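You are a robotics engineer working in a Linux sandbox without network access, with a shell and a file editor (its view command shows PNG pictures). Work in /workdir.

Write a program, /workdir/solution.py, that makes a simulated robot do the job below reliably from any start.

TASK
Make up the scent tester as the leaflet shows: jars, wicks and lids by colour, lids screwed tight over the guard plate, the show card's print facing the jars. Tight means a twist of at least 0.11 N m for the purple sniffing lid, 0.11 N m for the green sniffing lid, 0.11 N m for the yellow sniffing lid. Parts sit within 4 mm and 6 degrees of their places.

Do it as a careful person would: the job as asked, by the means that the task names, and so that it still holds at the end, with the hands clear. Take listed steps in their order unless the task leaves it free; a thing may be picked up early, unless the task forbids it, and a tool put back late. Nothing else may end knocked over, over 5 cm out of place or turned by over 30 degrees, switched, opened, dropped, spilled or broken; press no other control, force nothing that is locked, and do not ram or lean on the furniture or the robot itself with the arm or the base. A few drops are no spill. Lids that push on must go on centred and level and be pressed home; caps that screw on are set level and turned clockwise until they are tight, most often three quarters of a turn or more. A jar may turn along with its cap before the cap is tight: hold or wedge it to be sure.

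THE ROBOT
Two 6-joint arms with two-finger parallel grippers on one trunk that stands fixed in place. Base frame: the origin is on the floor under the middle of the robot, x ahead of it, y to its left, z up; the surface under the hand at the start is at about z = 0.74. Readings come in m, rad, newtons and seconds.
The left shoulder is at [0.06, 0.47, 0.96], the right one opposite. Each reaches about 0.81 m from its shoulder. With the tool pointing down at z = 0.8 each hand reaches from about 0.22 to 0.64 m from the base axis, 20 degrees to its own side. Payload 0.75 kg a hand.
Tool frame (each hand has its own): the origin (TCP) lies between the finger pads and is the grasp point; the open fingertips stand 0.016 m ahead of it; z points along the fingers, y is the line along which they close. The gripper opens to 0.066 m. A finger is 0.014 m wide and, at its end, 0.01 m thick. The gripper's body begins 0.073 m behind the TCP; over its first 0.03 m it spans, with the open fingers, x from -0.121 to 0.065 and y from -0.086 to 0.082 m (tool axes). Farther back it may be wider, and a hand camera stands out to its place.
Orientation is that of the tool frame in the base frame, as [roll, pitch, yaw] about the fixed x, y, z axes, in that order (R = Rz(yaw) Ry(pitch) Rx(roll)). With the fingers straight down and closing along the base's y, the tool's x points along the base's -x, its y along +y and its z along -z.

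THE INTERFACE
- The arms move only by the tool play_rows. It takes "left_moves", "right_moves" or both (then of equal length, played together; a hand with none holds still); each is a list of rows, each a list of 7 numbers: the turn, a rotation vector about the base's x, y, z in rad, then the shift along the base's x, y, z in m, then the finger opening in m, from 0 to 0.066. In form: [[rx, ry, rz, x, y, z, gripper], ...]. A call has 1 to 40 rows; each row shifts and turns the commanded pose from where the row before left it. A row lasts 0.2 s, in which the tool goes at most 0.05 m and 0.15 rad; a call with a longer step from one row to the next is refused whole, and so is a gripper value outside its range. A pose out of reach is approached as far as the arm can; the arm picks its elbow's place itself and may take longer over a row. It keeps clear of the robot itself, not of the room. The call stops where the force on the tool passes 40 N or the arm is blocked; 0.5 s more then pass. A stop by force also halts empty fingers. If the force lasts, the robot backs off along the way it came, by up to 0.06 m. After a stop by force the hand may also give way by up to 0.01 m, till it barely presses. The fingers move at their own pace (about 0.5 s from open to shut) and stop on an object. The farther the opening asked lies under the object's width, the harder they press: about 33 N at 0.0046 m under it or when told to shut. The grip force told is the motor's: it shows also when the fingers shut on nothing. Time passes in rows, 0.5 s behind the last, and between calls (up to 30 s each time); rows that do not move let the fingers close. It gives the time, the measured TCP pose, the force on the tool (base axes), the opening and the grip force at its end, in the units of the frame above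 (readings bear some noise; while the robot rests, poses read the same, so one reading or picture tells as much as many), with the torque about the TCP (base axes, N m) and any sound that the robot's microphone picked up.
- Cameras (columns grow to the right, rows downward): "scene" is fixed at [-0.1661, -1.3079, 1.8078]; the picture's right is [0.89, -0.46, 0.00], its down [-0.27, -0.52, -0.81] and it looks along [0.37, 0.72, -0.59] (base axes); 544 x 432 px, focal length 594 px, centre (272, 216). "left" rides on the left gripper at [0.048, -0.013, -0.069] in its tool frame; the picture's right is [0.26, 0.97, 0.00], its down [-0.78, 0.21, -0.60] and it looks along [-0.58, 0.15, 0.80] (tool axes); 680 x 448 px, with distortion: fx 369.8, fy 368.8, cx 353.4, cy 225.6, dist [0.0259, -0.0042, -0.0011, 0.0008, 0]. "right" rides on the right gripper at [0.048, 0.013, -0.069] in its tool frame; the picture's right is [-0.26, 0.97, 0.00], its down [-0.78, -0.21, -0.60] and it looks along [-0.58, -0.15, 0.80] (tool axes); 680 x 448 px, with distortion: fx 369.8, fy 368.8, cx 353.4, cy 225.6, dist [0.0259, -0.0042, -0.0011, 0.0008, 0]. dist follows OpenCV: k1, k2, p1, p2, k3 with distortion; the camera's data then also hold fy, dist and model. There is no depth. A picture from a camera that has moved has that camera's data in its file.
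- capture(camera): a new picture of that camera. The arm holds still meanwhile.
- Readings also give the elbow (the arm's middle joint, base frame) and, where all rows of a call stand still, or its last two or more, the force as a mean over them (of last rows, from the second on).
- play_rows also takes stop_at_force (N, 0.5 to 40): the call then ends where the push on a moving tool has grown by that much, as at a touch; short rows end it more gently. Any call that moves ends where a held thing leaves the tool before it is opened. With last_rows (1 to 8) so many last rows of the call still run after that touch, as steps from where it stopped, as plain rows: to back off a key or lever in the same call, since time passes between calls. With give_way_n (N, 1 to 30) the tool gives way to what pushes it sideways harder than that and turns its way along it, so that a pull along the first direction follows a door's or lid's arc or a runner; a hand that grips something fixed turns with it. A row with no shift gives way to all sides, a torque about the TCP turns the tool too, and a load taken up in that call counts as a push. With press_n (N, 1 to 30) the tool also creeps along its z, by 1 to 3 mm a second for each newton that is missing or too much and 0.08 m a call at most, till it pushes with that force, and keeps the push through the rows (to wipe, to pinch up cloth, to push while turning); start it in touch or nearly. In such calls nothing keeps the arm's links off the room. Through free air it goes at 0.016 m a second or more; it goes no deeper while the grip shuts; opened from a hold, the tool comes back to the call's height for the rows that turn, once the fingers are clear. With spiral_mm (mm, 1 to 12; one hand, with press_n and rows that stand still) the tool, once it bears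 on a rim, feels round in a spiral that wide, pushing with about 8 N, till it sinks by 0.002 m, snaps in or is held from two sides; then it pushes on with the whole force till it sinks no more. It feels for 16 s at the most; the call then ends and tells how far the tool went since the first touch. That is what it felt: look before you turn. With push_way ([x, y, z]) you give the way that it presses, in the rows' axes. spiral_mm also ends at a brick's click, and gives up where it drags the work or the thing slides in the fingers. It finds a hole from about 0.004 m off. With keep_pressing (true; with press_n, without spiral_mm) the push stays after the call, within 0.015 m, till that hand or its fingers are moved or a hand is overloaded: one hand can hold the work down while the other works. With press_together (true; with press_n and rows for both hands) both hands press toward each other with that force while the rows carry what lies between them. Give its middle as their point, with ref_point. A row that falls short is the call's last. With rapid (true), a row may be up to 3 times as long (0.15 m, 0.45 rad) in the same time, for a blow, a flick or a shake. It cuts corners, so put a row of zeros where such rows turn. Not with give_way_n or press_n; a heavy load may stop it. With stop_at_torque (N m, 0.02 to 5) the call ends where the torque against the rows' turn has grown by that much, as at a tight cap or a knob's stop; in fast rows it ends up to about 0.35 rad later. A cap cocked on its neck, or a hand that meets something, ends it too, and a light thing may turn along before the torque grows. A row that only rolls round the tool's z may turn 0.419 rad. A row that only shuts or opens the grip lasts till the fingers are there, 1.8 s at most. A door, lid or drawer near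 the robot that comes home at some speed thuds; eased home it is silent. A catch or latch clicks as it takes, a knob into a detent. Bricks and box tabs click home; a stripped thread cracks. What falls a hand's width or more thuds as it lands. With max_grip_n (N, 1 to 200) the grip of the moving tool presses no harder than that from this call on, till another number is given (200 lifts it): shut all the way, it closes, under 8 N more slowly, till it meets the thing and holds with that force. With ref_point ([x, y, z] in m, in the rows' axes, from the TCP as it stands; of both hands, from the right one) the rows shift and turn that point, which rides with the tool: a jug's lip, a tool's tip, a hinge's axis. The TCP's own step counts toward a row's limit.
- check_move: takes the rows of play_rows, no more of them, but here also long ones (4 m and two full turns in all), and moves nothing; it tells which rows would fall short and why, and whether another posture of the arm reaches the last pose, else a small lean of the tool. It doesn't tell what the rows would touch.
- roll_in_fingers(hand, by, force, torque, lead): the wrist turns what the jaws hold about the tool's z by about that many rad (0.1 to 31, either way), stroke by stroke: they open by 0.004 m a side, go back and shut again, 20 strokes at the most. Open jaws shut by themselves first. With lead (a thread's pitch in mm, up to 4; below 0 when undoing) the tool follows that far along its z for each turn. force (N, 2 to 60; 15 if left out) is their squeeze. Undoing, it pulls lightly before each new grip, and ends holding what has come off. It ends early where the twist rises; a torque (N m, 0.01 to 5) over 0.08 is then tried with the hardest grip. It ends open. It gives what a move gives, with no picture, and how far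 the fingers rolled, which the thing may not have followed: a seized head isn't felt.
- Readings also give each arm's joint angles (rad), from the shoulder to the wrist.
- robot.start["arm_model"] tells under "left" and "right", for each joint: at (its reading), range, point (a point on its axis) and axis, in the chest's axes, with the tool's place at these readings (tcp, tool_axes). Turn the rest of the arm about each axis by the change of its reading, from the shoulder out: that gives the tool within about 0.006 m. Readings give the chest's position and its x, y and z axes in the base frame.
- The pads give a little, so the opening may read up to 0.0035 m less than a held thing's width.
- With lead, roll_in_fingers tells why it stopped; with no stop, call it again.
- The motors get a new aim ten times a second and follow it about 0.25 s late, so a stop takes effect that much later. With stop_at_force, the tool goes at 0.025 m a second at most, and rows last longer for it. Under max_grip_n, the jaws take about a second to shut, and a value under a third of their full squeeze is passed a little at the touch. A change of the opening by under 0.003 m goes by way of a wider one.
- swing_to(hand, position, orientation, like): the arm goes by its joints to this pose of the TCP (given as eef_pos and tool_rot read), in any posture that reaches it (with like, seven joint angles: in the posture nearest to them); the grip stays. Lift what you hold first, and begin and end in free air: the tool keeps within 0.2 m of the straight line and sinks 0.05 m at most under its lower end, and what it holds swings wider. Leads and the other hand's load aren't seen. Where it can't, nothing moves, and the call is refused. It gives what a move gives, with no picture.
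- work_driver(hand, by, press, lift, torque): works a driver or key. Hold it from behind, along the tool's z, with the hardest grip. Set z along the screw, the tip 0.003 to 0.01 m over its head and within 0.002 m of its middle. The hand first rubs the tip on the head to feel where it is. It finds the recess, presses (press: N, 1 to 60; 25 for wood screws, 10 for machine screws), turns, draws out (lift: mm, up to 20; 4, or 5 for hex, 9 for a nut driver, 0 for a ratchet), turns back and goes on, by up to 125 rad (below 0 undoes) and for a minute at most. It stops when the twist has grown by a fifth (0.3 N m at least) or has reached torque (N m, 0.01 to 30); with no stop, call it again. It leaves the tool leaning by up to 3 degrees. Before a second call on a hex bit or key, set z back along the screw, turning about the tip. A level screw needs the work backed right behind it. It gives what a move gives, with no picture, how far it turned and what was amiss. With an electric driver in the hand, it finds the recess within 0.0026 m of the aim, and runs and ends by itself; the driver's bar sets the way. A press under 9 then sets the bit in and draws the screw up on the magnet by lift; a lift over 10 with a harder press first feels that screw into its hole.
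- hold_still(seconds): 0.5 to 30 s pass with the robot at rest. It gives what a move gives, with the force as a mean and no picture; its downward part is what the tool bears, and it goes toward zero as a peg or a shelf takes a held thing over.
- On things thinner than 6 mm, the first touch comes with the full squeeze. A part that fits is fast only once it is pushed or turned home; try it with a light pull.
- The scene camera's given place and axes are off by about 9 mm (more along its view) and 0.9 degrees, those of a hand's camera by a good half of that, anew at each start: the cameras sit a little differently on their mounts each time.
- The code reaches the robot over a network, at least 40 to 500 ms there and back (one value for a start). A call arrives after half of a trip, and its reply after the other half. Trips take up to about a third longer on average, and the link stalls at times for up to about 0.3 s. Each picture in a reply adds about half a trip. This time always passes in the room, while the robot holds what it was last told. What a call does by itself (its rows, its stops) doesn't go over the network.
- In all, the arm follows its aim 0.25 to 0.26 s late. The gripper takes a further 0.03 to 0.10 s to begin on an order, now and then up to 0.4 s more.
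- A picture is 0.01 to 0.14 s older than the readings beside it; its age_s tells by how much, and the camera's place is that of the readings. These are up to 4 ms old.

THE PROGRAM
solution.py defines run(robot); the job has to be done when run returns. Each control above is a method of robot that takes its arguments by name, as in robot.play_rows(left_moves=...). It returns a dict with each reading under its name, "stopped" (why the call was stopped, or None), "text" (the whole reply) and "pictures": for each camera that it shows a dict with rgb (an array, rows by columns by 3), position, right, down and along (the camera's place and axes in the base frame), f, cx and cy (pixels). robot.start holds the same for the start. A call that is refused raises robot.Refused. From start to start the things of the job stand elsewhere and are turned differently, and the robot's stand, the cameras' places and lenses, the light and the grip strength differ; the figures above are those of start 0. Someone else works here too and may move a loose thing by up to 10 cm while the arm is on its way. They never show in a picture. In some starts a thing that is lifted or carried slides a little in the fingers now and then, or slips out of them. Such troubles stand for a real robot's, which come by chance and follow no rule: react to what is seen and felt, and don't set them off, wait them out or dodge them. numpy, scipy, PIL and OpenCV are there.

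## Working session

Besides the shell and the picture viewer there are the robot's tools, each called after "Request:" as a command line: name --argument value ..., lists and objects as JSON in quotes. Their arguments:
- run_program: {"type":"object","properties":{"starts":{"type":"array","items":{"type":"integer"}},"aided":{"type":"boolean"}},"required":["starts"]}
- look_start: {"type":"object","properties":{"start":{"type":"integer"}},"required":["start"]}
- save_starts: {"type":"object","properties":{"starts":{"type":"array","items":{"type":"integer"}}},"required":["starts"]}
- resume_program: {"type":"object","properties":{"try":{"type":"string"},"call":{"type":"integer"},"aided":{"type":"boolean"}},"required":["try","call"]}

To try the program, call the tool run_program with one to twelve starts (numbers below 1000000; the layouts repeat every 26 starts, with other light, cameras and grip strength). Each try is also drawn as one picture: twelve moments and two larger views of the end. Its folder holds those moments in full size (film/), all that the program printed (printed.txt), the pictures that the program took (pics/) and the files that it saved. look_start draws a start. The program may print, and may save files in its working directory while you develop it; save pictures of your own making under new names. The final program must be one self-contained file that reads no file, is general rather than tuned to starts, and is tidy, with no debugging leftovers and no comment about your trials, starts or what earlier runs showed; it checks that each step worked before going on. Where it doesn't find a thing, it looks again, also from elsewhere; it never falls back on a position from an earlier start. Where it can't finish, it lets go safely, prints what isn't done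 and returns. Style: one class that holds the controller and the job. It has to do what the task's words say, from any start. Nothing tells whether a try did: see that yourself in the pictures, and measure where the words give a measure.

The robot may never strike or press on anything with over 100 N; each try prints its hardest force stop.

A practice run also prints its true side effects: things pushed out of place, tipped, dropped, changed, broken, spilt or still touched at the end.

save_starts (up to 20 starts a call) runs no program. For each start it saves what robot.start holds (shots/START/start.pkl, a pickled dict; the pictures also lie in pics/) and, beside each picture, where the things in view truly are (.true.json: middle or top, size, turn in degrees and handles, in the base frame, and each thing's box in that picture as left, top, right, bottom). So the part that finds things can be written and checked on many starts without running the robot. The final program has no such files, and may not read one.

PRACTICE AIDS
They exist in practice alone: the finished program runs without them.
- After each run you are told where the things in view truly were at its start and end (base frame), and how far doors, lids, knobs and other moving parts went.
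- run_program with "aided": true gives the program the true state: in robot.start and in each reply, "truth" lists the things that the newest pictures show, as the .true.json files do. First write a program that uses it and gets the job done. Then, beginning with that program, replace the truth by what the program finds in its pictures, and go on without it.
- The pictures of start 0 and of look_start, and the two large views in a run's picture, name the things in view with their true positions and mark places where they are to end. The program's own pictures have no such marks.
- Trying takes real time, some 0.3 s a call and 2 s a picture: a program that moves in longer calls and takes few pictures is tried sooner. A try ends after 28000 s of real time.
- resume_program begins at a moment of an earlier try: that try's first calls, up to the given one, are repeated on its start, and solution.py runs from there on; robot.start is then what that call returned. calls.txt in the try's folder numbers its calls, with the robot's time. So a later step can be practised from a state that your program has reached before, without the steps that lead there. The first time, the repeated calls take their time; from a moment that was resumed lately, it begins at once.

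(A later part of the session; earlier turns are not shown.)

```bash
cd /workdir/dev; cat src/a_geom.py src/b_shapes.py src/c_pictures.py
```

```text
"""Makes up the scent tester: jars, wicks, guard plate, lids and show card.

Both arms first calibrate themselves on the tester base. Every part is then found, picked,
measured in the fingers, set in its place and checked by the two hand cameras.
Lengths are in metres, angles in radians, poses are 4 x 4 matrices in the base frame.
"""
from contextlib import suppress
from functools import lru_cache, partial
from itertools import product
from types import SimpleNamespace as Record

import cv2
import numpy as np
from scipy.ndimage import gaussian_filter1d
from scipy.spatial import ConvexHull, cKDTree
from scipy.spatial.transform import Rotation

MM = 0.001
DEG = np.pi / 180
TABLE = 0.74
WORK_AREA = ((0.27, -0.55), (0.8, 0.45))    # the least and the greatest x and y at which things are sought
HANDS = ("left", "right")
OTHER = {"left": "right", "right": "left"}
OPEN = 0.066
BACK_OFF = 0.05     # the straight way of the tool to a thing and from it
HOVER = 0.008       # how far over its place a thing is lined up
DETOUR = 2.0        # the cost of a change of grasp on a thing's way
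BLIND = 5.0         # the cost of a grasp that hides the base from the hand's camera
FULL_GRIP = 200     # N; no limit
LID_GRIP = 15       # N; the fingers slip on a tight lid well before its thread is harmed
TIGHT = 0.3         # N m at the wrist: the 0.11 that is asked, the wrist's own friction and a margin
UP = np.array([0.0, 0.0, 1.0])
inv = np.linalg.inv
norm = np.linalg.norm


# ---------------------------------------------------------------- poses

def shift(x=0.0, y=0.0, z=0.0):
    """Translation; like turn, it takes arrays and then gives a stack of poses."""
    xyz = np.stack(np.broadcast_arrays(x, y, z), -1)
    pose = np.tile(np.eye(4), xyz.shape[:-1] + (1, 1))
    pose[..., :3, 3] = xyz
    return pose


def turn(axis, angle):
    """Rotation about an axis given by its letter."""
    i, j = {"x": (1, 2), "y": (2, 0), "z": (0, 1)}[axis]
    pose = np.tile(np.eye(4), np.shape(angle) + (1, 1))
    pose[..., i, i] = pose[..., j, j] = np.cos(angle)
    pose[..., j, i] = np.sin(angle)
    pose[..., i, j] = -np.sin(angle)
    return pose


def motion(step):
    """Pose from a rotation vector and a translation."""
    pose = shift(*np.moveaxis(step[..., 3:], -1, 0))
    pose[..., :3, :3] = Rotation.from_rotvec(step[..., :3].reshape(-1, 3)).as_matrix().reshape(*step.shape[:-1], 3, 3)
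    return pose


def as_step(pose):
    vector = Rotation.from_matrix(pose[..., :3, :3].reshape(-1, 3, 3)).as_rotvec().reshape(*pose.shape[:-2], 3)
    return np.concatenate([vector, pose[..., :3, 3]], -1)


def difference(goal, pose):
    """Turn and shift, in base axes, that lead from pose to goal."""
    step = as_step(goal @ inv(pose))
    step[..., 3:] = goal[..., :3, 3] - pose[..., :3, 3]
    return step


def stepped(pose, step):
    """The pose that a turn and shift, in base axes, lead to."""
    result = motion(step) @ pose
    result[..., :3, 3] = pose[..., :3, 3] + step[..., 3:]
    return result


def apply(pose, points):
    return np.asarray(points) @ np.swapaxes(pose[..., :3, :3], -1, -2) + pose[..., None, :3, 3]


def heading(pose):
    return np.arctan2(-pose[0, 1], pose[1, 1])


def footing(pose, height=None):
    """The upright frame at a pose's origin, or at another height."""
    return shift(*pose[:2, 3], pose[2, 3] if height is None else height) @ turn("z", heading(pose))


def about(point, pose):
    """A motion that is carried out about a point, in base axes."""
    return shift(*point) @ pose @ shift(*-np.asarray(point))


def grid(*axes):
    return [a.ravel() for a in np.meshgrid(*axes, indexing="ij")]


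def pointing_down(azimuth, tilt):
    """Tool orientation with the camera looking along azimuth and the fingers tilted that way."""
    return turn("z", azimuth) @ turn("y", np.pi - np.asarray(tilt))


def backed_off(tool, distance=BACK_OFF, rise=1.0):
    """The tool drawn back from its work, along its fingers and upward."""
    way = rise * UP - tool[..., :3, 2]
    return shift(*np.moveaxis(distance * way / norm(way, axis=-1, keepdims=True), -1, 0)) @ tool


# ---------------------------------------------------------------- the arms

SIDE = {"left": 1.0, "right": -1.0}
UPPER_ARM, ELBOW_BEND = np.hypot(0.3, 0.06), np.arctan2(0.06, 0.3)
FOREARM, HAND_LENGTH = 0.3, 0.1997
JOINT_LOW = np.array([-2.1, -1.66, ELBOW_BEND + 0.32, -2.1, 0.19, -2.96])
JOINT_HIGH = np.array([2.1, 1.215, 2.76, 2.1, 2.16, 2.96])
JOINT_EASE = np.array([1.2, 1.5, 3, 5, 5.5, 5.5]) * 1e-3  # smaller moves need less lead
JOINT_STILL = np.array([1.2, 4, 3, 2, 1.5, 4]) * 1e-3     # moves too small to be worth making
JOINT_STRIDE = np.array([8, 4, 8, 12, 15, 20]) * 1e-3     # the size of an easy correction
JIGGLE = np.array([8, 0, 0, 0, 13, 20]) * 1e-3            # swings that circle the tool by about 2 mm
LEEWAY = np.array([10, 10, 5, 0.3, 0.3, 1]) * 1e-3        # errors of the tool that weigh alike
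BIAS_LIMIT = np.array([0.02] * 3 + [0.008] * 3)           # how far a command may be trimmed
CALIBRATION_SPREAD = np.array([0.01] * 3 + [0.005] * 3 + [0.04] * 6 + [0.02] * 3 + [0.007] * 3)
SIGHTING_NOISE = np.array([0.002] * 3 + [0.0003] * 3)


def shoulder(hand):
    return shift(0.06, 0.47 * SIDE[hand], 0.96)


def parking(hand):
    return shift(0.25, 0.42 * SIDE[hand], 1.02) @ pointing_down(0, 0)


def forward(hand, joints):
    """Tool pose relative to the shoulder."""
    q, s = np.moveaxis(joints, -1, 0), -SIDE[hand]
    return (turn("z", s * q[0]) @ turn("y", q[1] + ELBOW_BEND) @ shift(z=UPPER_ARM)
            @ turn("y", q[2] - ELBOW_BEND) @ shift(z=FOREARM) @ turn("z", s * q[3])
            @ turn("y", q[4]) @ turn("z", s * q[5]) @ shift(z=HAND_LENGTH))


def inverse(hand, pose, bend=0.0):
    """Joints for a tool pose relative to the shoulder; out of reach, the elbow keeps this bend."""
    s = -SIDE[hand]
    x, y, z = np.moveaxis(pose[..., :3, 3] - HAND_LENGTH * pose[..., :3, 2], -1, 0)
    cosine = (x * x + y * y + z * z - UPPER_ARM ** 2 - FOREARM ** 2) / (2 * UPPER_ARM * FOREARM)
    elbow, waist = np.arccos(np.clip(cosine, -1, np.cos(bend))), np.arctan2(y, x)
    lean = np.arctan2(np.hypot(x, y), z) - np.arctan2(FOREARM * np.sin(elbow), UPPER_ARM + FOREARM * np.cos(elbow))
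    wrist = turn("y", -lean - elbow) @ turn("z", -waist) @ pose
    return np.stack([s * waist, lean - ELBOW_BEND, elbow + ELBOW_BEND,
                     s * np.arctan2(wrist[..., 1, 2], wrist[..., 0, 2]), np.arccos(np.clip(wrist[..., 2, 2], -1, 1)),
                     s * np.arctan2(wrist[..., 2, 1], -wrist[..., 2, 0])], -1)


def limited(hand, joints, margin):
    """Joints that keep a margin from their limits. A tool too far out is drawn in, turned as it was."""
    low, high = JOINT_LOW + margin, JOINT_HIGH - margin
    drawn_in = inverse(hand, forward(hand, joints), low[2] - ELBOW_BEND)
    return np.clip(np.where(joints[..., 2:3] < low[2], drawn_in, joints), low, high)


def lags(joints):
    """How far the joints rest from their aims: by a sag, and by friction's play either way of it."""
    _, lean, elbow, _, wrist, _ = joints
    load = UPPER_ARM * np.sin(lean + ELBOW_BEND) + FOREARM * np.sin(lean + elbow) + 0.06 * np.sin(lean + elbow + wrist)
    return np.array([[0.5, 61.5 * load - 5, 6.5, -0.5, 1.5, 0.5], [3, 32.5 * load + 5, 5, 2.5, 4.5, 5]]) * 1e-3


def aimed(mount, orientation, target, distance):
    """Tool pose in which the camera sees a target at a distance, just clear of the fingertips."""
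    sight = mount @ turn("x", 0.2) @ shift(z=distance)
    return shift(*target) @ shift(*np.moveaxis(-(orientation @ sight)[..., :3, 3], -1, 0)) @ orientation


def joint_margin(joints):
    return np.minimum(joints - JOINT_LOW, JOINT_HIGH - joints).min(-1)


def azimuth_from(hand, point):
    return np.arctan2(*(point - shoulder(hand)[:3, 3])[1::-1])


def read_tool(reply, hand):
    pose = shift(*reply[hand + "_eef_pos"])
    pose[:3, :3] = Rotation.from_euler("xyz", reply[hand + "_tool_rot"]).as_matrix()
    return pose


def read_camera(picture):
    pose = shift(*picture["position"])
    axes = np.array([picture["right"], picture["down"], picture["along"]]).T
    pose[:3, :3] = Rotation.from_matrix(axes).as_matrix()
    return pose


# ---------------------------------------------------------------- shapes (sizes in mm, origin under the middle)

COLOURS = ("purple", "green", "yellow")
POCKET_X = dict(zip(COLOURS, (-66, 0, 66)))
POCKET_Y, POCKET_FLOOR, BASE_TOP = -10, 11.7, 28
SLOT_Y, SLOT_FLOOR = 58, 12
JAR_SHOULDER, JAR_TOP, JAR_BORE = 43, 60.8, 11.4
RIM = POCKET_FLOOR + JAR_TOP
THREAD_START, THREAD_END, THREAD_PITCH = 66.7, 61, 2.8
CARD_HALF_WIDTH, CARD_IN_HOLDER = 80, 6
ROUND = 24      # the symmetry that stands for a round thing


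def ring(half_x, half_y, z, corner=0.0, middle=(0, 0)):
    """Counter-clockwise corners of a rounded rectangle."""
    arc = np.linspace(0, np.pi / 2, 8 if corner > 5 else 3 if corner else 1)
    points = [(middle[0] + sx * (half_x - corner) + corner * np.cos(a + k * np.pi / 2),
               middle[1] + sy * (half_y - corner) + corner * np.sin(a + k * np.pi / 2), z)
              for k, (sx, sy) in enumerate([(1, 1), (-1, 1), (-1, -1), (1, -1)]) for a in arc]
    return np.array(points) * MM


def block(half_x, half_y, low, high, corner=0.0, bevel=0.0, place=np.eye(4)):
    """An upright rounded box or cylinder, with its corners and bounding planes."""
    inner = max(corner - bevel, 0.0)
    corners = apply(place, np.vstack([ring(half_x, half_y, z, corner) for z in (low + bevel, high - bevel)]
                                     + [ring(half_x - bevel, half_y - bevel, z, inner) for z in (low, high)]))
    corners = np.unique(corners.round(7), axis=0)
    hull = ConvexHull(corners)
    return Record(corners=corners, hull=hull, planes=np.unique(hull.equations.round(5), axis=0), corner=corner * MM,
                  frame=inv(place @ shift(z=(low + high) / 2 * MM)),
                  half=np.array([half_x, half_y, (high - low) / 2]) * MM)


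def edge(start, end, inward, front, back, colour, piece=0):
    """Samples of an edge that shows to an eye before the plane front and behind the plane back.

    Its colour, or else the brighter side, lies inward."""
    length = norm(end - start)
    count = int(length / 0.003) + 1 if length > 0.0015 else 0
    return [(start + (end - start) * (k + 0.5) / count, (end - start) / length, inward, front, back, colour, piece)
            for k in range(count)]


def outline(pieces, colour):
    """Edges of convex pieces; each shows while it lies on its piece's silhouette."""
    samples = []
    for index, piece in enumerate(pieces):
        hull = piece.hull
        for face, (corners, neighbours) in enumerate(zip(hull.simplices, hull.neighbors)):
            for k, other in enumerate(neighbours):
                front, back = hull.equations[[face, other], :3]
                if front @ back < 0.9999:
                    samples += edge(*hull.points[np.delete(corners, k)], -front - back, front, back, colour, index)
    return samples


def border(points, colour, inside=True, slopes=(-9, 9), piece=0):
    """Edges of a level ring; each shows while the eye lies outward of it by a slope within slopes."""
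    samples = []
    for start, end in zip(points, np.roll(points, -1, 0)):
        outward = np.cross(end - start, UP) / max(norm(end - start), 1e-9)
        samples += edge(start, end, -outward if inside else outward,
                        outward - slopes[0] * UP, outward - slopes[1] * UP, colour, piece)
    return samples


def probes(colour, weight, xs, ys, zs):
    """Points that should (weight above 0) or should not show a colour."""
    return colour, weight, np.stack(grid(xs, ys, zs), -1) * MM


def filling(pieces, colour):
    """Probes just under the surface of a plainly coloured thing."""
    points = []
    for piece in pieces:
        half, corner = piece.half / MM - 2, max(piece.corner / MM - 2, 0)
        points += [apply(inv(piece.frame), ring(*half[:2], z, corner)[::4 if corner > 5 else 1])
                   for z in (-half[2], 0, half[2])]
    return [(colour, 1.0, np.vstack(points))]


def shape(pieces, edges=(), fill=(), symmetry=1, cell=8, face=None):
    """symmetry: how many turns about z look alike; cell: the step of a coarse search; face: the side to look at."""
    names = ("point", "tangent", "inward", "front", "back", "colour", "piece")
    edges = Record(**{name: np.array(column) for name, column in zip(names, zip(*edges))})
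    corners = np.vstack([piece.corners for piece in pieces])
    return Record(pieces=pieces, edges=edges, fill=fill, symmetry=symmetry, cell=cell * MM, face=face, corners=corners,
                  alike=turn("z", np.arange(symmetry) * 2 * np.pi / symmetry))


def base_shape():
    """A slab with the card's slot toward +y, three pockets, and a coloured label before each pocket."""
    rim = ring(99, 65, BASE_TOP)
    edges = border(rim, "pale", slopes=(-9, 0)) + border(ring(98.5, 64.5, BASE_TOP), "bright", slopes=(0.3, 9))
    edges += border(ring(82, 3.05, BASE_TOP, middle=(0, SLOT_Y)), "bright", False, (0.9, 9))
    edges += border(ring(81, 2, 26.4, middle=(0, SLOT_Y)), "bright", False, (-9, 0.3))
    fill = [probes("pale", 1.5, (-90, -33, 33, 90), (-35, 5, 45), [BASE_TOP]),
            probes("pale", -0.4, (-70, 0, 70), (-95, 95), [14]), probes("pale", -0.4, (-125, 125), (-40, 0, 40), [14])]
    for colour, x in POCKET_X.items():
        middle = (x, POCKET_Y)
        edges += border(ring(27, 9, BASE_TOP, middle=(x, -53)), colour)
        edges += border(ring(22.5, 22.5, BASE_TOP, middle=middle), "bright", False, (1.2, 9))
        edges += border(ring(20.6, 20.6, 25.8, middle=middle), "bright", False, (0.05, 0.6))
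        edges += border(ring(20.6, 20.6, 25.8, middle=middle), "bright", False, (-9, -0.25))
        edges += border(ring(20.6, 20.6, POCKET_FLOOR, middle=middle), "bright", True, (-2, -0.25))
        fill.append(probes(colour, 1.0, (x - 21, x - 7, x + 7, x + 21), (-57, -49), [BASE_TOP]))
    return shape([block(99, 65, 0, BASE_TOP)], edges, fill)


def jar_shape(colour):
    pieces = [block(20, 20, 0, JAR_SHOULDER, 1.6, 0.5), block(14.7, 14.7, JAR_SHOULDER, JAR_TOP, 14.7, 0.3)]
    bore = border(ring(JAR_BORE, JAR_BORE, JAR_TOP, JAR_BORE), "plain", False, piece=1)
    return shape(pieces, outline(pieces, colour) + bore, filling(pieces, colour), 4, 7)


def round_shape(colour, radius, height, bevel):
    pieces = [block(radius, radius, 0, height, radius, bevel)]
    return shape(pieces, outline(pieces, colour), filling(pieces, colour), ROUND, 4)


def plate_shape():
    """A bar with a hole for each jar's neck."""
    edges = border(ring(95, 24.5, 14), "plain")
    for x in POCKET_X.values():
        edges += border(ring(16, 16, 14, 16, (x, 0)), "plain", False)
    fill = [probes("grey", 1.0, (-89, -42, -24, 24, 42, 89), (-18, 0, 18), [14]),
            probes("grey", -0.5, (-70, -62, -4, 4, 62, 70), (-4, 4), [14]),
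            probes("grey", -0.3, (-80, -40, 0, 40, 80), (-32, 32), [14]),
< truncated lines 332-346 >
...(30, 65, 100)), probes("teal", -0.3, (-60, 0, 60), [0], (10, 117))]
    return shape([block(80, 1.5, 0, 110)], edges, fill, face=ahead)


def leaflet_shape():
    """A board that leans back, toward +y, from its foot."""
    lean = turn("x", -30 * DEG)
    along = (-205, -195, -180, -100, 0, 100, 180, 195, 205)
    colour, weight, face = probes("pale", 1.0, along, [0], (8, 16, 26))
    fill = [(colour, weight, apply(lean, face)), probes("table", 1.0, along, (-6, -14), [0]),
            probes("table", 0.3, (-218, 218), (-6, 3), [0])]
    pieces = [block(210, 1.5, 0, 305, place=lean)]
    return shape(pieces, outline(pieces, "plain"), fill)


def neighbour_shape():
    """The room that the next work place takes up, toward +y: its goods and its own leaflet."""
    return shape([block(300, 200, 0, 65, place=shift(y=0.2)),
                  block(1.5, 200, 0, 305, place=shift(0.18, 0.25) @ turn("y", 30 * DEG))])


# Cuts through a finger: z, half width, inner and outer face beyond half the opening.
FINGER = [(17, 6, 0.3, 2.7), (-41, 22, 5, 24), (-47, 28, 5, 24.5), (-52, 30, 6, 25), (-72, 24, 7, 25)]
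# Boxes of the gripper's body as x, y and z ranges: rail, camera, spare camera, its stalk, wrist.
BODY = [(-38, 30, -78, 78, -108, -72), (28, 65, -26, 26, -96, -68), (-121, -76, -33, 33, -138, -94),
        (-76, -25, -20, 20, -138, -112), (-34, 30, -36, 36, -225, -108)]


def finger_corners(opening):
    cuts = [[np.array([(sx * width, side * (opening / 2 / MM + y), z) for sx in (-1, 1) for y in faces]) * MM
             for z, width, *faces in FINGER] for side in (-1, 1)]
    return [np.vstack(pair) for finger in cuts for pair in zip(finger, finger[1:])]


def body_corners():
    return [np.stack(grid(box[0:2], box[2:4], box[4:6]), -1) * MM for box in BODY]


@lru_cache(maxsize=None)
def hand_points(opening):
    """Points all over the hand, each with the room that it needs beyond its own place."""
    cuts = [[np.interp(-z, [-cut[0] for cut in FINGER], column) for column in zip(*FINGER)]
            for z in (17, 8, -3, -15, -28, -41, -52, -70)]
    points = [(sx * width, side * (opening / 2 / MM + y), z, max(0, -z / 20))
              for z, width, *faces in cuts for y in faces for sx in (-1, 0, 1) for side in (-1, 1)]
    for box in BODY:
        axes = [np.linspace(low, high, int((high - low) / 26) + 2) for low, high in zip(box[::2], box[1::2])]
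        points += list(zip(*grid(*axes, [6])))
    return np.array(points) * MM


def clearance(points, pose, pieces):
    """Distance of points from a thing, below 0 inside it."""
    distance = np.inf
    for piece in pieces:
        local = abs(apply(piece.frame @ inv(pose), points)) - piece.half
        flat = local[..., :2] + piece.corner
        side = norm(np.maximum(flat, 0), axis=-1) + np.minimum(flat.max(-1), 0) - piece.corner
        outside = np.hypot(np.maximum(side, 0), np.maximum(local[..., 2], 0))
        distance = np.minimum(distance, outside + np.minimum(np.maximum(side, local[..., 2]), 0))
    return distance


def pierces(eye, points, piece, limit, margin):
    """Which rays from the eye, followed up to limit times the way to their points, pass within a margin of a piece."""
    start = piece.planes[:, :3] @ eye + piece.planes[:, 3] - margin
    closing = (eye - points) @ piece.planes[:, :3].T
    cut = start / np.where(abs(closing) < 1e-9, 1e-9, closing)
    enter = np.where(closing > -1e-9, cut, 0).max(1)
    return np.maximum(enter, 0) < np.where(closing <= -1e-9, cut, limit).min(1, initial=limit)


# ---------------------------------------------------------------- the things and the ways to hold them

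PINCH = 11 * MM     # how far ahead of the TCP the pads bear
TILTS = np.r_[np.arange(-30, 53, 7.5), 57] * DEG


def grasps(form, z, width, opening, xs=(0,), y=0, azimuths=(0,), skews=(0,), lying=False,
           cost=0.0, easy_skew=5, easy_x=60):
    """Tool poses, in a thing's frame, that pinch it at a place from above, as it stands or as it lies on its side.

    Grasps of one family are the same but for the thing's symmetry, or for a skew of the fingers
    that the thing gives in to when it is lifted."""
    copy, x, azimuth, tilt, skew = grid(range(form.symmetry), xs, azimuths, TILTS, skews)
    lift = 3 * abs(np.sin(tilt)) + (opening / 2 - 4) * abs(np.sin(skew * DEG)) * (1 if z < 12 else 0.6 * lying)
    place = form.alike[copy] @ shift(x * MM, y * MM, z * MM) @ turn("y", -np.pi / 2 * lying) @ shift(z=lift * MM)
    hand = pointing_down(azimuth * DEG, tilt) @ shift(z=-PINCH)
    room = clearance(apply(place @ hand, np.vstack(body_corners()) * (1, 0, 1)), np.eye(4), form.pieces).min(1)
    cost = cost + (tilt / 0.55) ** 2 + (x / easy_x) ** 2 + (skew / easy_skew) ** 2
    return dict(pick=place @ turn("x", skew * DEG) @ hand, held=place @ hand,
                family=np.c_[x, 0 * x + y, 0 * x + z, azimuth, tilt], square=skew == 0,
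                cost=np.where(room > 3 * MM, cost, np.inf),
                width=np.full(len(x), width * MM), opening=np.full(len(x), opening * MM))


def grasp_table(form, holds):
    """All grasps of a thing, by columns. members has a row for each family, with its grasps that aren't skewed."""
    sets = [grasps(form, **hold) for hold in holds]
    table = Record(**{key: np.concatenate([one[key] for one in sets]) for key in sets[0]})
    table.family = np.unique(table.family, axis=0, return_inverse=True)[1].ravel()
    squares = np.flatnonzero(table.square)
    table.members = squares[np.argsort(table.family[squares], kind="stable")].reshape(-1, form.symmetry)
    return table


def toppled(radius, height):
    """How a thing of this size lies on its side."""
    return shift(z=radius * MM) @ turn("y", np.pi / 2) @ shift(z=-height / 2 * MM)


def make_thing(name, colour, form, holds=(), home=(0, 0, 0), meets=0, let_go=None, slant=5.5, rests=(np.eye(4),)):
    """What is known of a thing beforehand, and room for what is found out about it.

    home: where a part ends on the base; meets, let_go: its height as it first touches there, and as it is let go;
    slant: the degrees by which it may sit askew; rests: the ways in which it may lie on the table."""
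    let_go = let_go or home[2]
    return Record(
        name=name, kind=name.split()[-1], colour=colour, shape=form, rests=rests, slant=slant * DEG,
        grasps=grasp_table(form, holds) if holds else None,
        home=shift(*np.array(home) * MM), drop=(let_go - home[2]) * MM, guide=(meets - let_go) * MM,
        pose=None,          # where it is
        seat=None,          # its pose on the base, once it rides on that
        origin=None,        # where it was taken from
        missed_at=None,     # where it was expected and not found
        tried=[],           # tool poses with which it couldn't be taken up
        misses=0,           # tries at its place with the present hold
        turned=0.0,         # how far a lid has been screwed on
        tight=False)


def make_things():
    """All things by name; the parts stand in the order of the leaflet."""
    things = [make_thing("base", "pale", base_shape()), make_thing("leaflet", "pale", leaflet_shape()),
              make_thing("holder", "wood", shape([block(90, 30, 0, 6), block(86, 9, 6, 24)])),
              make_thing("trunk", None, shape([block(160, 750, 0, 130)]))]
    things[-1].pose = shift(z=TABLE)
    things += [make_thing(hand + " neighbour", None, neighbour_shape()) for hand in HANDS]

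    holds = [dict(z=29, width=40, opening=54),
             dict(z=52, width=29.4, opening=46, azimuths=range(0, 90, 15), cost=2.5),
             dict(z=27, width=40, opening=62, azimuths=(0, 180), skews=range(-30, 31, 10), lying=True,
                  cost=3.0, easy_skew=15)]
    things += [make_thing(colour + " jar", colour, jar_shape(colour), holds, (x, POCKET_Y, POCKET_FLOOR), BASE_TOP,
                          slant=4, rests=(np.eye(4), toppled(20, JAR_TOP))) for colour, x in POCKET_X.items()]

    holds = [dict(z=37, width=19, opening=36),
             dict(z=24, width=19, opening=27, xs=[-3], azimuths=(0, 180), lying=True, cost=3.0)]
    things += [make_thing(colour + " wick", colour, round_shape(colour, 9.5, 42.4, 1), holds, (x, POCKET_Y, 27.2),
                          RIM, RIM - 27, slant=20, rests=(np.eye(4), toppled(9.5, 42.4)))
               for colour, x in POCKET_X.items()]

    holds = [dict(z=9.5, width=49, opening=64, xs=range(-45, 46, 15)),
             dict(z=9, width=8.5, opening=19, xs=(-66, 0, 66), y=20.2, azimuths=(0, 180), skews=range(-30, 1, 5),
                  cost=1.0, easy_skew=25)]
    things.append(make_thing("plate", "grey", plate_shape(), holds, (0, POCKET_Y, 45), RIM - 9.6))

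    holds = [dict(z=9.5, width=39, opening=54)]
    things += [make_thing(colour + " lid", colour, round_shape(colour, 19.3, 15.8, 0.3), holds,
                          (x, POCKET_Y, THREAD_END), RIM + 1, THREAD_START) for colour, x in POCKET_X.items()]

    holds = [dict(z=91, width=3, opening=24, xs=range(-66, 67, 11), azimuths=(0, 180), skews=range(-12, 13, 3),
                  easy_x=28)]
    things.append(make_thing("card", "teal", card_shape(), holds, (0, SLOT_Y, SLOT_FLOOR), BASE_TOP,
                             rests=[shift(z=CARD_IN_HOLDER * MM)]))
    return {thing.name: thing for thing in things}


# ---------------------------------------------------------------- pictures

# Hue range, saturation range and the width in pixels of print or glare that is closed over.
PALETTE = {"purple": (235, 300, 0.22, 1, 7), "green": (80, 145, 0.2, 1, 7), "yellow": (38, 65, 0.42, 1, 7),
           "teal": (148, 205, 0.14, 1, 13), "table": (15, 42, 0.17, 0.42, 1),
           "grey": (0, 360, 0, 0.15, 1), "pale": (0, 360, 0, 0.17, 7)}

# The weights of red, green and blue that tell a colour from grey, even under glare.
TINTS = {"purple": (0.3, -1, 0.7), "green": (-0.6, 1, -0.4), "yellow": (0.3, 0.7, -1), "teal": (-1, 0.5, 0.5)}

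# How far a fit may turn and shift a thing, about and along its x, y and z.
UNCALIBRATED = np.array([0.06, 0.06, 0.1, 0.01, 0.01, 0.015])
ON_TABLE = np.array([0.002, 0.002, 0.3, 0.01, 0.01, 0.0003])
IN_HOLDER = np.array([0.03, 0.002, 0.1, 0.005, 0.005, 0.0005])
ANYHOW = np.array([0.3, 0.3, 0.3, 0.01, 0.01, 0.01])
NEAR = np.array([0.005, 0.005, 0.1, 0.004, 0.004, 0.001])
OTHER_EYE = np.array([0.01, 0.01, 0.02, 0.003, 0.003, 0.003])
SEATED = np.array([0.01, 0.01, 0.02, 0.001, 0.001, 0.001])
RELEASED = np.array([0.08, 0.08, 0.08, 0.002, 0.002, 0.004])
ON_THREAD = np.array([0.03, 0.03, 0.01, 0.0005, 0.0005, 0.003])
IN_FINGERS = np.array([0.02, 0.1, 0.02, 0.003, 0.001, 0.003])
ACROSS_FINGERS = np.array([0.02, 0.001, 0.02, 0.0001, 0.001, 0.0001])


def project(view, points):
    """Pixels of points given in the camera's frame."""
    depth = np.maximum(points[..., 2], 0.005)
    u, v = np.clip(points[..., 0] / depth, -4, 4), np.clip(points[..., 1] / depth, -4, 4)
    k1, k2, p1, p2 = view.distortion[:4]
    r2 = np.minimum(u * u + v * v, 2.0)
    radial = 1 + k1 * r2 + k2 * r2 * r2
    return np.stack([u * radial + 2 * p1 * u * v + p2 * (r2 + 2 * u * u),
                     v * radial + p1 * (r2 + 2 * v * v) + 2 * p2 * u * v], -1) * view.focal + view.centre


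def pixels_of(view, pose, points):
    return project(view, apply(inv(view.camera) @ pose, points))


def sample(image, pixels, order=cv2.INTER_LINEAR):
    """The image at pixels of any array shape, 0 outside it."""
    flat = pixels.reshape(-1, 2).astype(np.float32)
    padded = np.vstack([flat, np.zeros((-len(flat) % 512 + 512, 2), np.float32)]).reshape(-1, 512, 2)
    values = cv2.remap(image, padded, None, order)
    return values.reshape(-1, *image.shape[2:])[:len(flat)].reshape(*pixels.shape[:-1], *image.shape[2:])


def silhouette(view, solids, margin=0):
    """Mask of convex solids, each given as a pose and its corners."""
    mask = np.zeros(view.rgb.shape[:2], np.uint8)
    for pose, corners in solids:
        points = apply(inv(view.camera) @ pose, corners)
        if points[:, 2].max() > 0.01:
            cv2.fillConvexPoly(mask, cv2.convexHull(project(view, points).round().astype(np.int32)), 1)
    return cv2.dilate(mask, np.ones((2 * margin + 1,) * 2)) > 0


def colour_maps(rgb):
    """A mask for each colour of the palette."""
    hue, saturation, value = cv2.split(cv2.cvtColor(cv2.GaussianBlur(rgb, (0, 0), 0.8), cv2.COLOR_RGB2HSV))
    maps = {}
    for name, (hue_low, hue_high, low, high, gap) in PALETTE.items():
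        mask = (hue >= hue_low) & (hue <= hue_high) & (saturation >= low) & (saturation <= high)
        mask &= value > {"pale": 75, "grey": 45}.get(name, 12)
        mask = cv2.morphologyEx(mask.astype(np.uint8), cv2.MORPH_OPEN, np.ones((3, 3)))
        maps[name] = cv2.morphologyEx(mask * np.uint8(255), cv2.MORPH_CLOSE, np.ones((gap, gap)))
    return maps


def best_of(fits):
    return max(fits, key=lambda fit: fit.met * fit.share, default=None)


def trace_edges(view, points, tangents, inwards, colours, reach):
    """Looks across each predicted edge sample (camera frame) for the edge itself.

    Gives the found pixel, the inward normal in the picture and whether an edge was found."""
    pixels = project(view, points)
    along = project(view, points + 1e-4 * tangents) - pixels
    along /= norm(along, axis=1, keepdims=True) + 1e-12
    normals = along[:, ::-1] * (1, -1)
    normals *= np.sign(((project(view, points + 1e-4 * inwards) - pixels) * normals).sum(1, keepdims=True))
    steps = np.arange(-reach - 3, reach + 3.1, 0.5)
    line = pixels[:, None] + steps[:, None] * normals[:, None]
    profile = sum(sample(view.rgb, line + k * along[:, None], cv2.INTER_CUBIC) for k in (-1.2, 0, 1.2)) / 3
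    slope = 2 * gaussian_filter1d(profile, 1.6, axis=1, order=1)
    strength = norm(slope, axis=2)
    fitting = np.where((colours == "bright")[:, None], slope.sum(2) > 0, 1.0)
    for colour in set(colours) & set(view.maps):
        rows = colours == colour
        shown = sample(view.maps[colour], line[rows]) / 255
        fitting[rows] = np.roll(shown, -5, 1) - np.roll(shown, 5, 1)
        if colour == "pale":
            fitting[rows] += slope[rows].min(2) > 8
        if colour in TINTS and reach <= 4:
            tint = profile[rows] @ TINTS[colour] / (profile[rows].mean(2) + 10)
            fitting[rows] += np.roll(tint, -4, 1) - np.roll(tint, 4, 1) > 0.06
    peaks = (strength >= np.roll(strength, 1, 1)) & (strength > np.roll(strength, -1, 1)) & (strength > 2.5)
    merit = peaks * (abs(steps) <= reach) * (fitting > 0.4) * np.sqrt(strength) * np.exp(-(steps / reach) ** 2)
    best, rows = merit.argmax(1).clip(1, len(steps) - 2), np.arange(len(points))
    before, top, after = (strength[rows, best + k] for k in (-1, 0, 1))
    offset = steps[best] + 0.25 * (before - after) / np.minimum(before - 2 * top + after, -1e-6)
    found = pixels + offset[:, None] * normals
    return found, normals, (merit[rows, best] > 0) & (sample(view.open, found) > 0.9)
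```

```bash
cd /workdir/dev; cat src/d_arms.py; sed -n 1,200p src/e_seeing.py
```

```text
class ScentTester:
    """The controller of the two arms and the job that they do. A hitch in any step raises RuntimeError."""

    def __init__(self, robot):
        self.robot = robot
        self.reply = robot.start
        self.things = make_things()
        self.parts = [thing for thing in self.things.values() if thing.grasps]
        self.base = self.things["base"]
        self.calibrated, self.calibrations = False, 0
        self.unsurveyed = True              # something may stand where it isn't known to be
        self.shaken = False                 # a hitch has yet to be recovered from
        self.patience = 0                   # the hitches that the present step may still meet
        self.table_top = np.empty((0, 2))   # points at which the table has been seen
        self.arms = {}
        for hand in HANDS:
            tool = read_tool(robot.start, hand)
            joints = inverse(hand, inv(shoulder(hand)) @ tool)
            mount = inv(tool) @ read_camera(robot.start["pictures"][hand])
            self.arms[hand] = Record(
                joints=joints, opening=OPEN, given_mount=mount,                                     # as read
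                aim=joints, bias=np.zeros(6), width=OPEN,                                           # as commanded
                mount=mount, root=shoulder(hand), offsets=np.zeros(6), white=np.full(3, 170.0),     # as calibrated
                held=None, grip=None, gripped=0.0)      # the held thing, its pose in the tool and its width

    # ------------------------------------------------------------ moving

    def anchor(self, hand):
        """Commands an arm to stay where it is, so that its aim is known; tells whether the robot took that."""
        joints = self.arms[hand].joints
        aim = joints - lags(joints)[0]
        pose = shoulder(hand) @ forward(hand, aim)
        orientation = Rotation.from_matrix(pose[:3, :3]).as_euler("xyz")
        try:
            self.note(self.robot.swing_to(hand=hand, position=pose[:3, 3].tolist(), orientation=orientation.tolist(),
                                          like=list(self.reply[hand + "_joint angles"])))
        except self.robot.Refused:
            return False
        self.arms[hand].aim, self.arms[hand].bias = aim, np.zeros(6)
        return True

    def tool(self, hand, joints=None):
        """Where the tool truly is at these joint readings."""
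        arm = self.arms[hand]
        return arm.root @ forward(hand, (arm.joints if joints is None else joints) + arm.offsets)

    def joints_for(self, hand, pose):
        arm = self.arms[hand]
        return inverse(hand, inv(arm.root) @ pose) - arm.offsets

    def note(self, reply):
        """Takes in the readings of a reply."""
        self.reply = reply
        for hand, arm in self.arms.items():
            arm.joints = inverse(hand, inv(shoulder(hand)) @ read_tool(reply, hand))
            arm.opening = reply[hand + "_opening"]
            if arm.held:
                arm.held.pose = self.tool(hand) @ arm.grip

    def play(self, hand, aims, rest=2, **options):
        """Commands a row of joint aims."""
        arm = self.arms[hand]
        poses = forward(hand, np.array([arm.aim, *aims]))
        rows = []
        for step in difference(poses[1:], poses[:-1]) if len(aims) else []:
            count = int(max(norm(step[:3]) / 0.145, norm(step[3:]) / 0.048)) + 1
            rows += [[*(step / count).tolist(), arm.width]] * count
        rows += [[0.0] * 6 + [arm.width]] * rest
        for first in range(0, len(rows), 40):
            self.note(self.robot.play_rows(**{hand + "_moves": rows[first:first + 40]}, **options))
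            if self.reply["stopped"]:
                reason, arm.aim = self.reply["stopped"], arm.joints - lags(arm.joints)[0]
                self.anchor(hand)
                raise RuntimeError(f"the {hand} arm was stopped: {reason}")
        if len(aims):
            arm.aim = aims[-1]
        if self.has_lost_hold(hand):
            raise RuntimeError(f"the {arm.held.name} has slipped from the fingers")

    def has_lost_hold(self, hand):
        arm = self.arms[hand]
        return arm.held is not None and arm.opening < arm.gripped - min(0.008, arm.gripped / 2)

    def follow(self, hand, waypoints, pace=0.04, free=True):
        """Moves through joint waypoints, aiming past each by the joints' friction.

        In free air, a share of the error that is left is taken as a bias of the commanded pose."""
        arm = self.arms[hand]
        aims, last = [], arm.joints
        sag, play = lags(last)
        lead = np.clip((arm.aim + sag - last) / play, -1, 1) * (0.5, 0.7, 0.5, 0.5, 0.5, 0.5)
        for joints in limited(hand, np.array(waypoints), -0.06):
            change = joints - last
            lead = np.where(abs(change) > 1e-4, np.tanh(change / JOINT_EASE), lead)
            step = difference(*forward(hand, np.array([joints, last])))
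            count = int(max(norm(step[3:]), 0.3 * norm(step[:3]), 0.2 * abs(change).max()) / pace) + 1
            for target in np.linspace(last, joints, count + 1)[1:]:
                sag, play = lags(target)
                aims.append(target + lead * play - sag)
            last = joints
        self.play(hand, aims)
        error = difference(*forward(hand, np.array([arm.joints, last])))
        if norm(error[3:]) > 0.03:
            if not self.anchor(hand):
                self.relax(hand)
            raise RuntimeError(f"the {hand} arm doesn't follow its way")
        if free:
            bias = np.clip(arm.bias + 0.3 * error, -BIAS_LIMIT, BIAS_LIMIT)
            arm.aim, arm.bias = inverse(hand, stepped(forward(hand, arm.aim), bias - arm.bias)), bias

    def slopes(self, hand, joints, point):
        """How a point of the tool turns and shifts, in base axes, with each joint."""
        poses = self.tool(hand, joints + np.vstack([np.zeros(6), 1e-5 * np.eye(6)])) @ shift(*point)
        return difference(poses[1:], poses[0]).T / 1e-5

    def correction(self, hand, goal, point):
        """Joints that bring a point of the tool to its place at goal, sparing joints that need hardly move."""
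        joints = self.arms[hand].joints
        scale = JOINT_STRIDE * max(1.0, abs(self.joints_for(hand, goal) - joints).max() / 0.01)
        free, change = np.ones(6, bool), np.zeros(6)
        for sweep in range(5):
            error = difference(goal @ shift(*point), self.tool(hand, joints + change) @ shift(*point)) / LEEWAY
            slope = self.slopes(hand, joints + change, point) / LEEWAY[:, None] * free
            stiffness = slope.T @ slope + np.diag(scale ** -2.0)
            change = change + np.linalg.solve(stiffness, slope.T @ error - change / scale ** 2)
            if sweep in (2, 3):
                free &= abs(change) > JOINT_STILL
                change = change * free
        return joints + change

    def error(self, hand, goal, point=(0, 0, 0)):
        return difference(goal @ shift(*point), self.tool(hand) @ shift(*point))

    def settle(self, hand, goal, point, tolerance, height=2.5 * MM, tries=4):
        """Brings a point of the tool to its place at goal, by as many corrections as it takes."""
        for attempt in range(tries + 2):
            error = self.error(hand, goal, point)
            placed = norm(error[3:5]) < tolerance and abs(error[5]) < height
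            aligned = norm(error[:2]) < 25 * tolerance and abs(error[2]) < 10 * tolerance
            if placed and aligned or attempt >= tries and norm(error[3:]) < 4 * MM or norm(error[3:]) > 0.05:
                break
            self.follow(hand, [self.correction(hand, goal, point)], pace=0.015)
        if norm(self.error(hand, goal, point)[3:]) > 0.008:
            raise RuntimeError(f"the {hand} hand doesn't get to where it should")

    def slide(self, hand, goal, pace=0.012, free=True):
        """Moves the tool to goal on a straight line."""
        start = self.tool(hand)
        count = int(norm(goal[:3, 3] - start[:3, 3]) / 0.015) + 1
        steps = difference(goal, start) * np.linspace(0, 1, count + 1)[1:, None]
        self.follow(hand, self.joints_for(hand, stepped(start, steps)), pace, free)

    def relax(self, hand):
        """Takes back whatever push the arm's aim puts on the things that it touches."""
        arm = self.arms[hand]
        self.play(hand, [arm.joints - lags(arm.joints)[0]], rest=1)

    def fingers(self, hand, width, force=FULL_GRIP):
        self.arms[hand].width = width
        self.play(hand, [], rest=2 if force == FULL_GRIP else 5, max_grip_n=force)

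    def shortfall(self, hand, way, points):
        """By how much a way through joint waypoints comes closer to things than it should, and than its ends do."""
        samples = np.vstack([np.linspace(a, b, int(abs(b - a).max() / 0.04) + 2) for a, b in zip(way, way[1:])])
        gaps = self.gaps(self.tool(hand, samples), points, self.arms[hand].held, self.hand_cloud(OTHER[hand]))
        return norm((np.minimum(gaps[[0, -1]].min(0) - MM, 0.025) - gaps.min(0)).clip(0))

    def travel(self, hand, goal):
        """Moves through free air to a tool pose: over whatever is in the way, and around it where that won't do."""
        arm, points, options = self.arms[hand], self.moving_points(hand), []
        ends = np.array([arm.joints, limited(hand, self.joints_for(hand, goal), -0.01)])
        for height in (0, 0.85, 0.88, 0.92, 0.96, 1.0, 1.05)[3 * self.unsurveyed:]:
            rise = height - self.tool(hand, ends)[:, 2, 3]
            raised = limited(hand, self.joints_for(hand, shift(z=rise) @ self.tool(hand, ends)), 0.03)
            way = np.array([ends[0], *np.where(rise[:, None] > 0.005, raised, ends), ends[1]])
            options.append((self.shortfall(hand, way, points), way))
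            if options[-1][0] == 0:
                break
        shortfall, way = min(options, key=lambda option: option[0])
        for bend in np.random.default_rng(0).normal(size=(300, 2, 6)) * np.resize((0.05, 0.12, 0.25), (300, 1, 1)):
            if shortfall < 0.005:
                break
            bent = np.array([way[0], *np.clip(way[1:3] + bend, JOINT_LOW, JOINT_HIGH), way[3]])
            trial = self.shortfall(hand, bent, points)
            if trial < shortfall - 0.5 * MM:
                shortfall, way = trial, bent
        corners = [joints for joints, end in zip(way[1:3], ends) if (joints != end).any()]
        self.follow(hand, np.repeat([*corners, ends[1]], 2, 0), pace=0.03 if arm.held else 0.04)

    def park(self, hand):
        if norm(self.error(hand, parking(hand))[3:]) > 0.05:
            self.travel(hand, parking(hand))

    def is_parked(self, hand):
        return not self.arms[hand].held and norm(self.error(hand, parking(hand))[3:]) < 0.05

    # ------------------------------------------------------------ seeing

    def look(self, hand):
        """A picture by a hand's camera, with its colours sorted and the robot masked out."""
        picture = self.robot.capture(camera=hand)["pictures"][hand]
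        view = Record(hand=hand, raw=picture["rgb"], joints=self.arms[hand].joints, distortion=picture["dist"],
                      focal=np.array([picture["f"], picture["fy"]]),
                      centre=np.array([picture["cx"], picture["cy"]]) - 0.5)
        self.develop(view)
        return view

    def develop(self, view):
        """Adds to a view its camera's pose, its balanced colours and the mask of what the hands leave open."""
        arm = self.arms[view.hand]
        tool = self.tool(view.hand, view.joints)
        view.camera = tool @ arm.mount
        view.rgb = view.raw * (170 / arm.white).astype(np.float32)
        view.maps = colour_maps(view.rgb)
        solids = [(tool, corners) for corners in finger_corners(arm.opening)]
        other = OTHER[view.hand]
        solids += [(self.tool(other), corners) for corners in finger_corners(self.arms[other].opening) + body_corners()]
        hidden = silhouette(view, solids, 6)
        if not self.calibrated:
            dark = cv2.morphologyEx((view.raw.max(2) < 42).astype(np.uint8), cv2.MORPH_OPEN, np.ones((9, 9)))
            hidden |= cv2.dilate(dark, np.ones((11, 11))) > 0
        view.open = np.pad(~hidden[4:-4, 4:-4], 4).astype(np.float32)

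    def others(self, ignored):
        return [thing for thing in self.things.values() if thing.pose is not None and thing is not ignored]

    def bystanders(self, thing):
        return [other for other in self.others(thing) if other.colour]

    def holder_of(self, thing):
        return next((hand for hand, arm in self.arms.items() if arm.held is thing), None)

    def loose_parts(self):
        return [part for part in self.parts if part.pose is not None and part.seat is None and not self.holder_of(part)]

    def visible_edges(self, thing, pose, view):
        """Indices of the edge samples that the view should show, and which of them lie before their own colour."""
        edges = thing.shape.edges
        eye = (inv(pose) @ view.camera)[:3, 3]
        sight = eye - edges.point
        index = np.flatnonzero(((sight * edges.front).sum(1) > 0) & ((sight * edges.back).sum(1) < 0))
        index = index[sample(view.open, pixels_of(view, pose, edges.point[index])) > 0.9]
        sight = sight[index] / norm(sight[index], axis=1, keepdims=True)
        across = np.cross(sight, edges.tangent[index])
        inward = np.sign((across * edges.inward[index]).sum(1, keepdims=True))
        across *= inward / (norm(across, axis=1, keepdims=True) + 1e-9)
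        beside = edges.point[index] - 1.5 * MM * across
        hidden, faint = np.zeros((2, len(index)), bool)
        for other in [thing] + self.bystanders(thing):
            local = np.eye(4) if other is thing else inv(other.pose) @ pose
            start, points = apply(local, [eye])[0], apply(local, beside)
            alike, solid = np.isin(edges.colour[index], (other.colour, "blank")), np.ones(len(index), bool)
            margin = 2.5 * MM if thing is self.base and other.kind in ("plate", "card") else -0.3 * MM
            if other.kind == "jar" and thing.kind == "wick":
                inner = apply(local, edges.point[index])
                mouth = inner + (start - inner) * (JAR_TOP * MM - inner[:, 2:]) / (start[2] - inner[:, 2:])
                solid = norm(mouth[:, :2], axis=1) > (JAR_BORE - 0.5) * MM
            for number, piece in enumerate(other.shape.pieces):
                middle = piece.corners.mean(0) - start
                near = norm(np.cross(sight @ local[:3, :3].T, middle), axis=1) < norm(piece.half) + 0.004
                near &= (edges.piece[index] != number) if other is thing else True
                for flags, rows, limit in ((hidden, near & solid, 1 - 2.5 * MM / norm(eye)),
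                                           (hidden if other is thing else faint, near & alike, 9.0)):
                    if rows.any():
                        flags[rows] |= pierces(start, points[rows], piece, limit, margin)
        return index[~hidden], faint[~hidden]

    def fit(self, thing, views, start, spread, pivot=None, reaches=(14, 8, 4, 2.5, 2), nudge=(0, 0, 0, 0, 0, 0)):
        """Lays a thing's edges on those in the views. spread: how far it may turn and shift about pivot.

        The search begins a nudge away from start; what the views leave open goes back to start.
        Gives the pose, the number of edge samples that were met and expected, and the share of the two."""
        pivot = footing(start) if pivot is None else pivot
        edges, inner, step = thing.shape.edges, inv(pivot) @ start, np.array(nudge, float)
        for reach in reaches:
            pose, traces, expected = pivot @ motion(step) @ inner, [], 0
            for view in views:
                index, faint = self.visible_edges(thing, pose, view)
                if reach > 4 and (~faint).sum() >= 12:
                    index, faint = index[~faint], faint[~faint]
                expected += len(index) - 0.4 * faint.sum()
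                if len(index):
                    local = inv(view.camera) @ pose
                    found, normals, good = trace_edges(
                        view, apply(local, edges.point[index]), edges.tangent[index] @ local[:3, :3].T,
                        edges.inward[index] @ local[:3, :3].T, np.where(faint, "plain", edges.colour[index]), reach)
                    traces.append((view, apply(inner, edges.point[index[good]]), found[good], normals[good]))
            if not traces:
                return Record(pose=start, share=0.0, met=0, expected=0)
            for scale in (reach / 2, reach / 4, reach / 6, reach / 6):
                misses, slopes = [], []
                for view, points, found, normals in traces:
                    local, moved = inv(view.camera) @ pivot, apply(motion(step), points)
                    seen = apply(local, moved)
                    misses.append(((found - project(view, seen)) * normals).sum(1))
                    pull = normals * view.focal / seen[:, 2:]
                    pull = np.c_[pull, -(pull * seen[:, :2]).sum(1) / seen[:, 2]] @ local[:3, :3]
                    slopes.append(np.c_[np.cross(moved - step[3:], pull), pull])
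                miss, slope = np.concatenate(misses), np.vstack(slopes)
                weighted = slope.T / (1 + (miss / scale) ** 2) / max(1.0, scale) ** 2
                information = weighted @ slope + np.diag(spread ** -2.0)
                step = step + np.linalg.solve(information, weighted @ miss - step / spread ** 2)
        met = int((abs(miss) < 1.0).sum())
        return Record(pose=pivot @ motion(step) @ inner, share=met / max(expected, met), met=met, expected=expected)

    def evidence(self, thing, view, colour):
        """+1 where the view shows the colour, -1 where it doesn't, 0 where other things or the robot explain it."""
        shown = view.maps[colour] > 0
        unknown = np.zeros_like(shown)
        for other in self.bystanders(thing):
            if thing is self.base and other.seat is not None:
                continue
            covered = silhouette(view, [(other.pose, piece.corners) for piece in other.shape.pieces], 2)
            alike = other.colour == colour or {other.colour, colour} == {"pale", "grey"} or other.kind == "leaflet"
            unknown |= covered if alike else covered & ~shown
            if other.kind == "base" and colour in COLOURS:
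                unknown |= silhouette(view, [(other.pose, ring(28, 10, BASE_TOP, middle=(POCKET_X[colour], -53)))], 2)
        return cv2.blur(np.where(unknown, 0, np.where(shown, 1, -1)).astype(np.float32) * view.open, (3, 3))

    def candidates(self, thing, views, rest, low, high, count=3):
        """Likely poses of a thing that stands as rest says, with x, y and yaw between low and high."""
        form = thing.shape
        jars = [part for part in self.parts if thing is self.base and part.kind == "jar" and part.seat is not None]
        full = form.fill + [(colour, weight, apply(jar.seat, points))
                            for jar in jars for colour, weight, points in jar.shape.fill]
        maps = [{colour: self.evidence(thing, view, colour) for colour, _, _ in form.fill} for view in views]

        def score(places, fill):
            poses, total = shift(places[:, 0], places[:, 1], TABLE) @ turn("z", places[:, 2]) @ rest, 0.0
            for view, shown in zip(views, maps):
                merit = sum(weight * sample(shown[colour], pixels_of(view, poses, points)).mean(1)
                            for colour, weight, points in fill)
                if form.face is not None:
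                    merit *= ((view.camera[:3, 3] - poses[:, :3, 3]) * (poses[:, :3, :3] @ form.face)).sum(1) > 0
                total += merit
            return total

        span, radius = high[2] - low[2], max(norm(piece.half) for piece in form.pieces)
        yaws = low[2] + np.linspace(0, span, int(span * radius / 0.014) + 1, endpoint=False)
        x, y = grid(np.arange(low[0], high[0], form.cell), np.arange(low[1], high[1], form.cell))
        colour, _, points = form.fill[0]
        square = np.stack(grid((-0.6, 0.6), (-0.6, 0.6), [0]), -1) * (0.04 if thing.kind == "plate" else form.cell)
        heart = apply(rest, points).mean(0) * UP + square
        glimpsed = sum(sample(shown[colour], pixels_of(view, shift(x, y, TABLE), heart)).max(1) > 0.5
                       for view, shown in zip(views, maps)) > 0
        if not np.any(glimpsed):
            return []
        places = np.array([np.c_[x[glimpsed], y[glimpsed], np.full(glimpsed.sum(), yaw)] for yaw in yaws])
        sparse = [(colour, weight, points[::1 + len(points) // 9]) for colour, weight, points in full]
        scores = np.concatenate([score(row, sparse) for row in places])
        places, results = places.reshape(-1, 3), []
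        for _ in range(count + 2):
            place = places[scores.argmax()]
            turned = abs((places[:, 2] - place[2] + span / 2) % span - span / 2)
            scores[(norm(places[:, :2] - place[:2], axis=1) < 0.02) & (turned < 0.5)] = -np.inf
            for size in (0.6, 0.5, 0.3, 0.15):
                trials = place + np.stack(grid(*[(0, -size, size)] * 3), -1) * (form.cell, form.cell, span / len(yaws))
                merits = score(trials, full)
                place = trials[merits.argmax()]
            if all(norm((place - other) * (1, 1, 0.05)) > 0.005 for _, other in results):
                results.append((merits.max(), place))
        return [shift(*place[:2], TABLE) @ turn("z", place[2]) @ rest
                for merit, place in sorted(results, key=lambda result: -result[0])[:count] if merit > 0.2]

    def put(self, thing, pose):
        """Notes where a thing is, and with it, whatever goes along."""
        thing.pose, hand = pose, self.holder_of(thing)
        if hand:
            self.arms[hand].grip = inv(self.tool(hand)) @ pose
        elif thing is self.base:
            for part in self.parts:
                if part.seat is not None:
                    part.pose = None if pose is None else pose @ part.seat
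        elif thing.seat is not None:
            thing.seat = None if pose is None else inv(self.base.pose) @ pose
        elif thing.kind == "card" and pose is not None:
            self.things["holder"].pose = footing(pose, TABLE)

    def locate(self, thing, views, low=WORK_AREA[0], high=WORK_AREA[1]):
        """Seeks a thing on the table in these views; gives the share of its edges that was met."""
        fits, holder, best = [], self.things["holder"].pose, None
        spread = IN_HOLDER if thing.kind == "card" else ON_TABLE
        for number, rest in enumerate(thing.rests):
            yaws = (0, 2 * np.pi / (1 if number else thing.shape.symmetry))
            for pose in self.candidates(thing, views, rest, (*low, yaws[0]), (*high, yaws[1])):
                self.put(thing, pose)
                fits.append(self.fit(thing, views, pose, spread))
            if fits and best_of(fits).share < 0.7:
                fits.append(self.fit(thing, views, best_of(fits).pose, spread, reaches=(28, 20, 14, 8, 4, 2.5, 2)))
            best = best_of(fits)
            if best and best.share > 0.7 and best.met > 20:
                break
        found = best is not None and best.share > (0.35 if len(views) > 1 else 0.7) and best.met > 20
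        self.things["holder"].pose = holder
        self.put(thing, best.pose if found else None)
```

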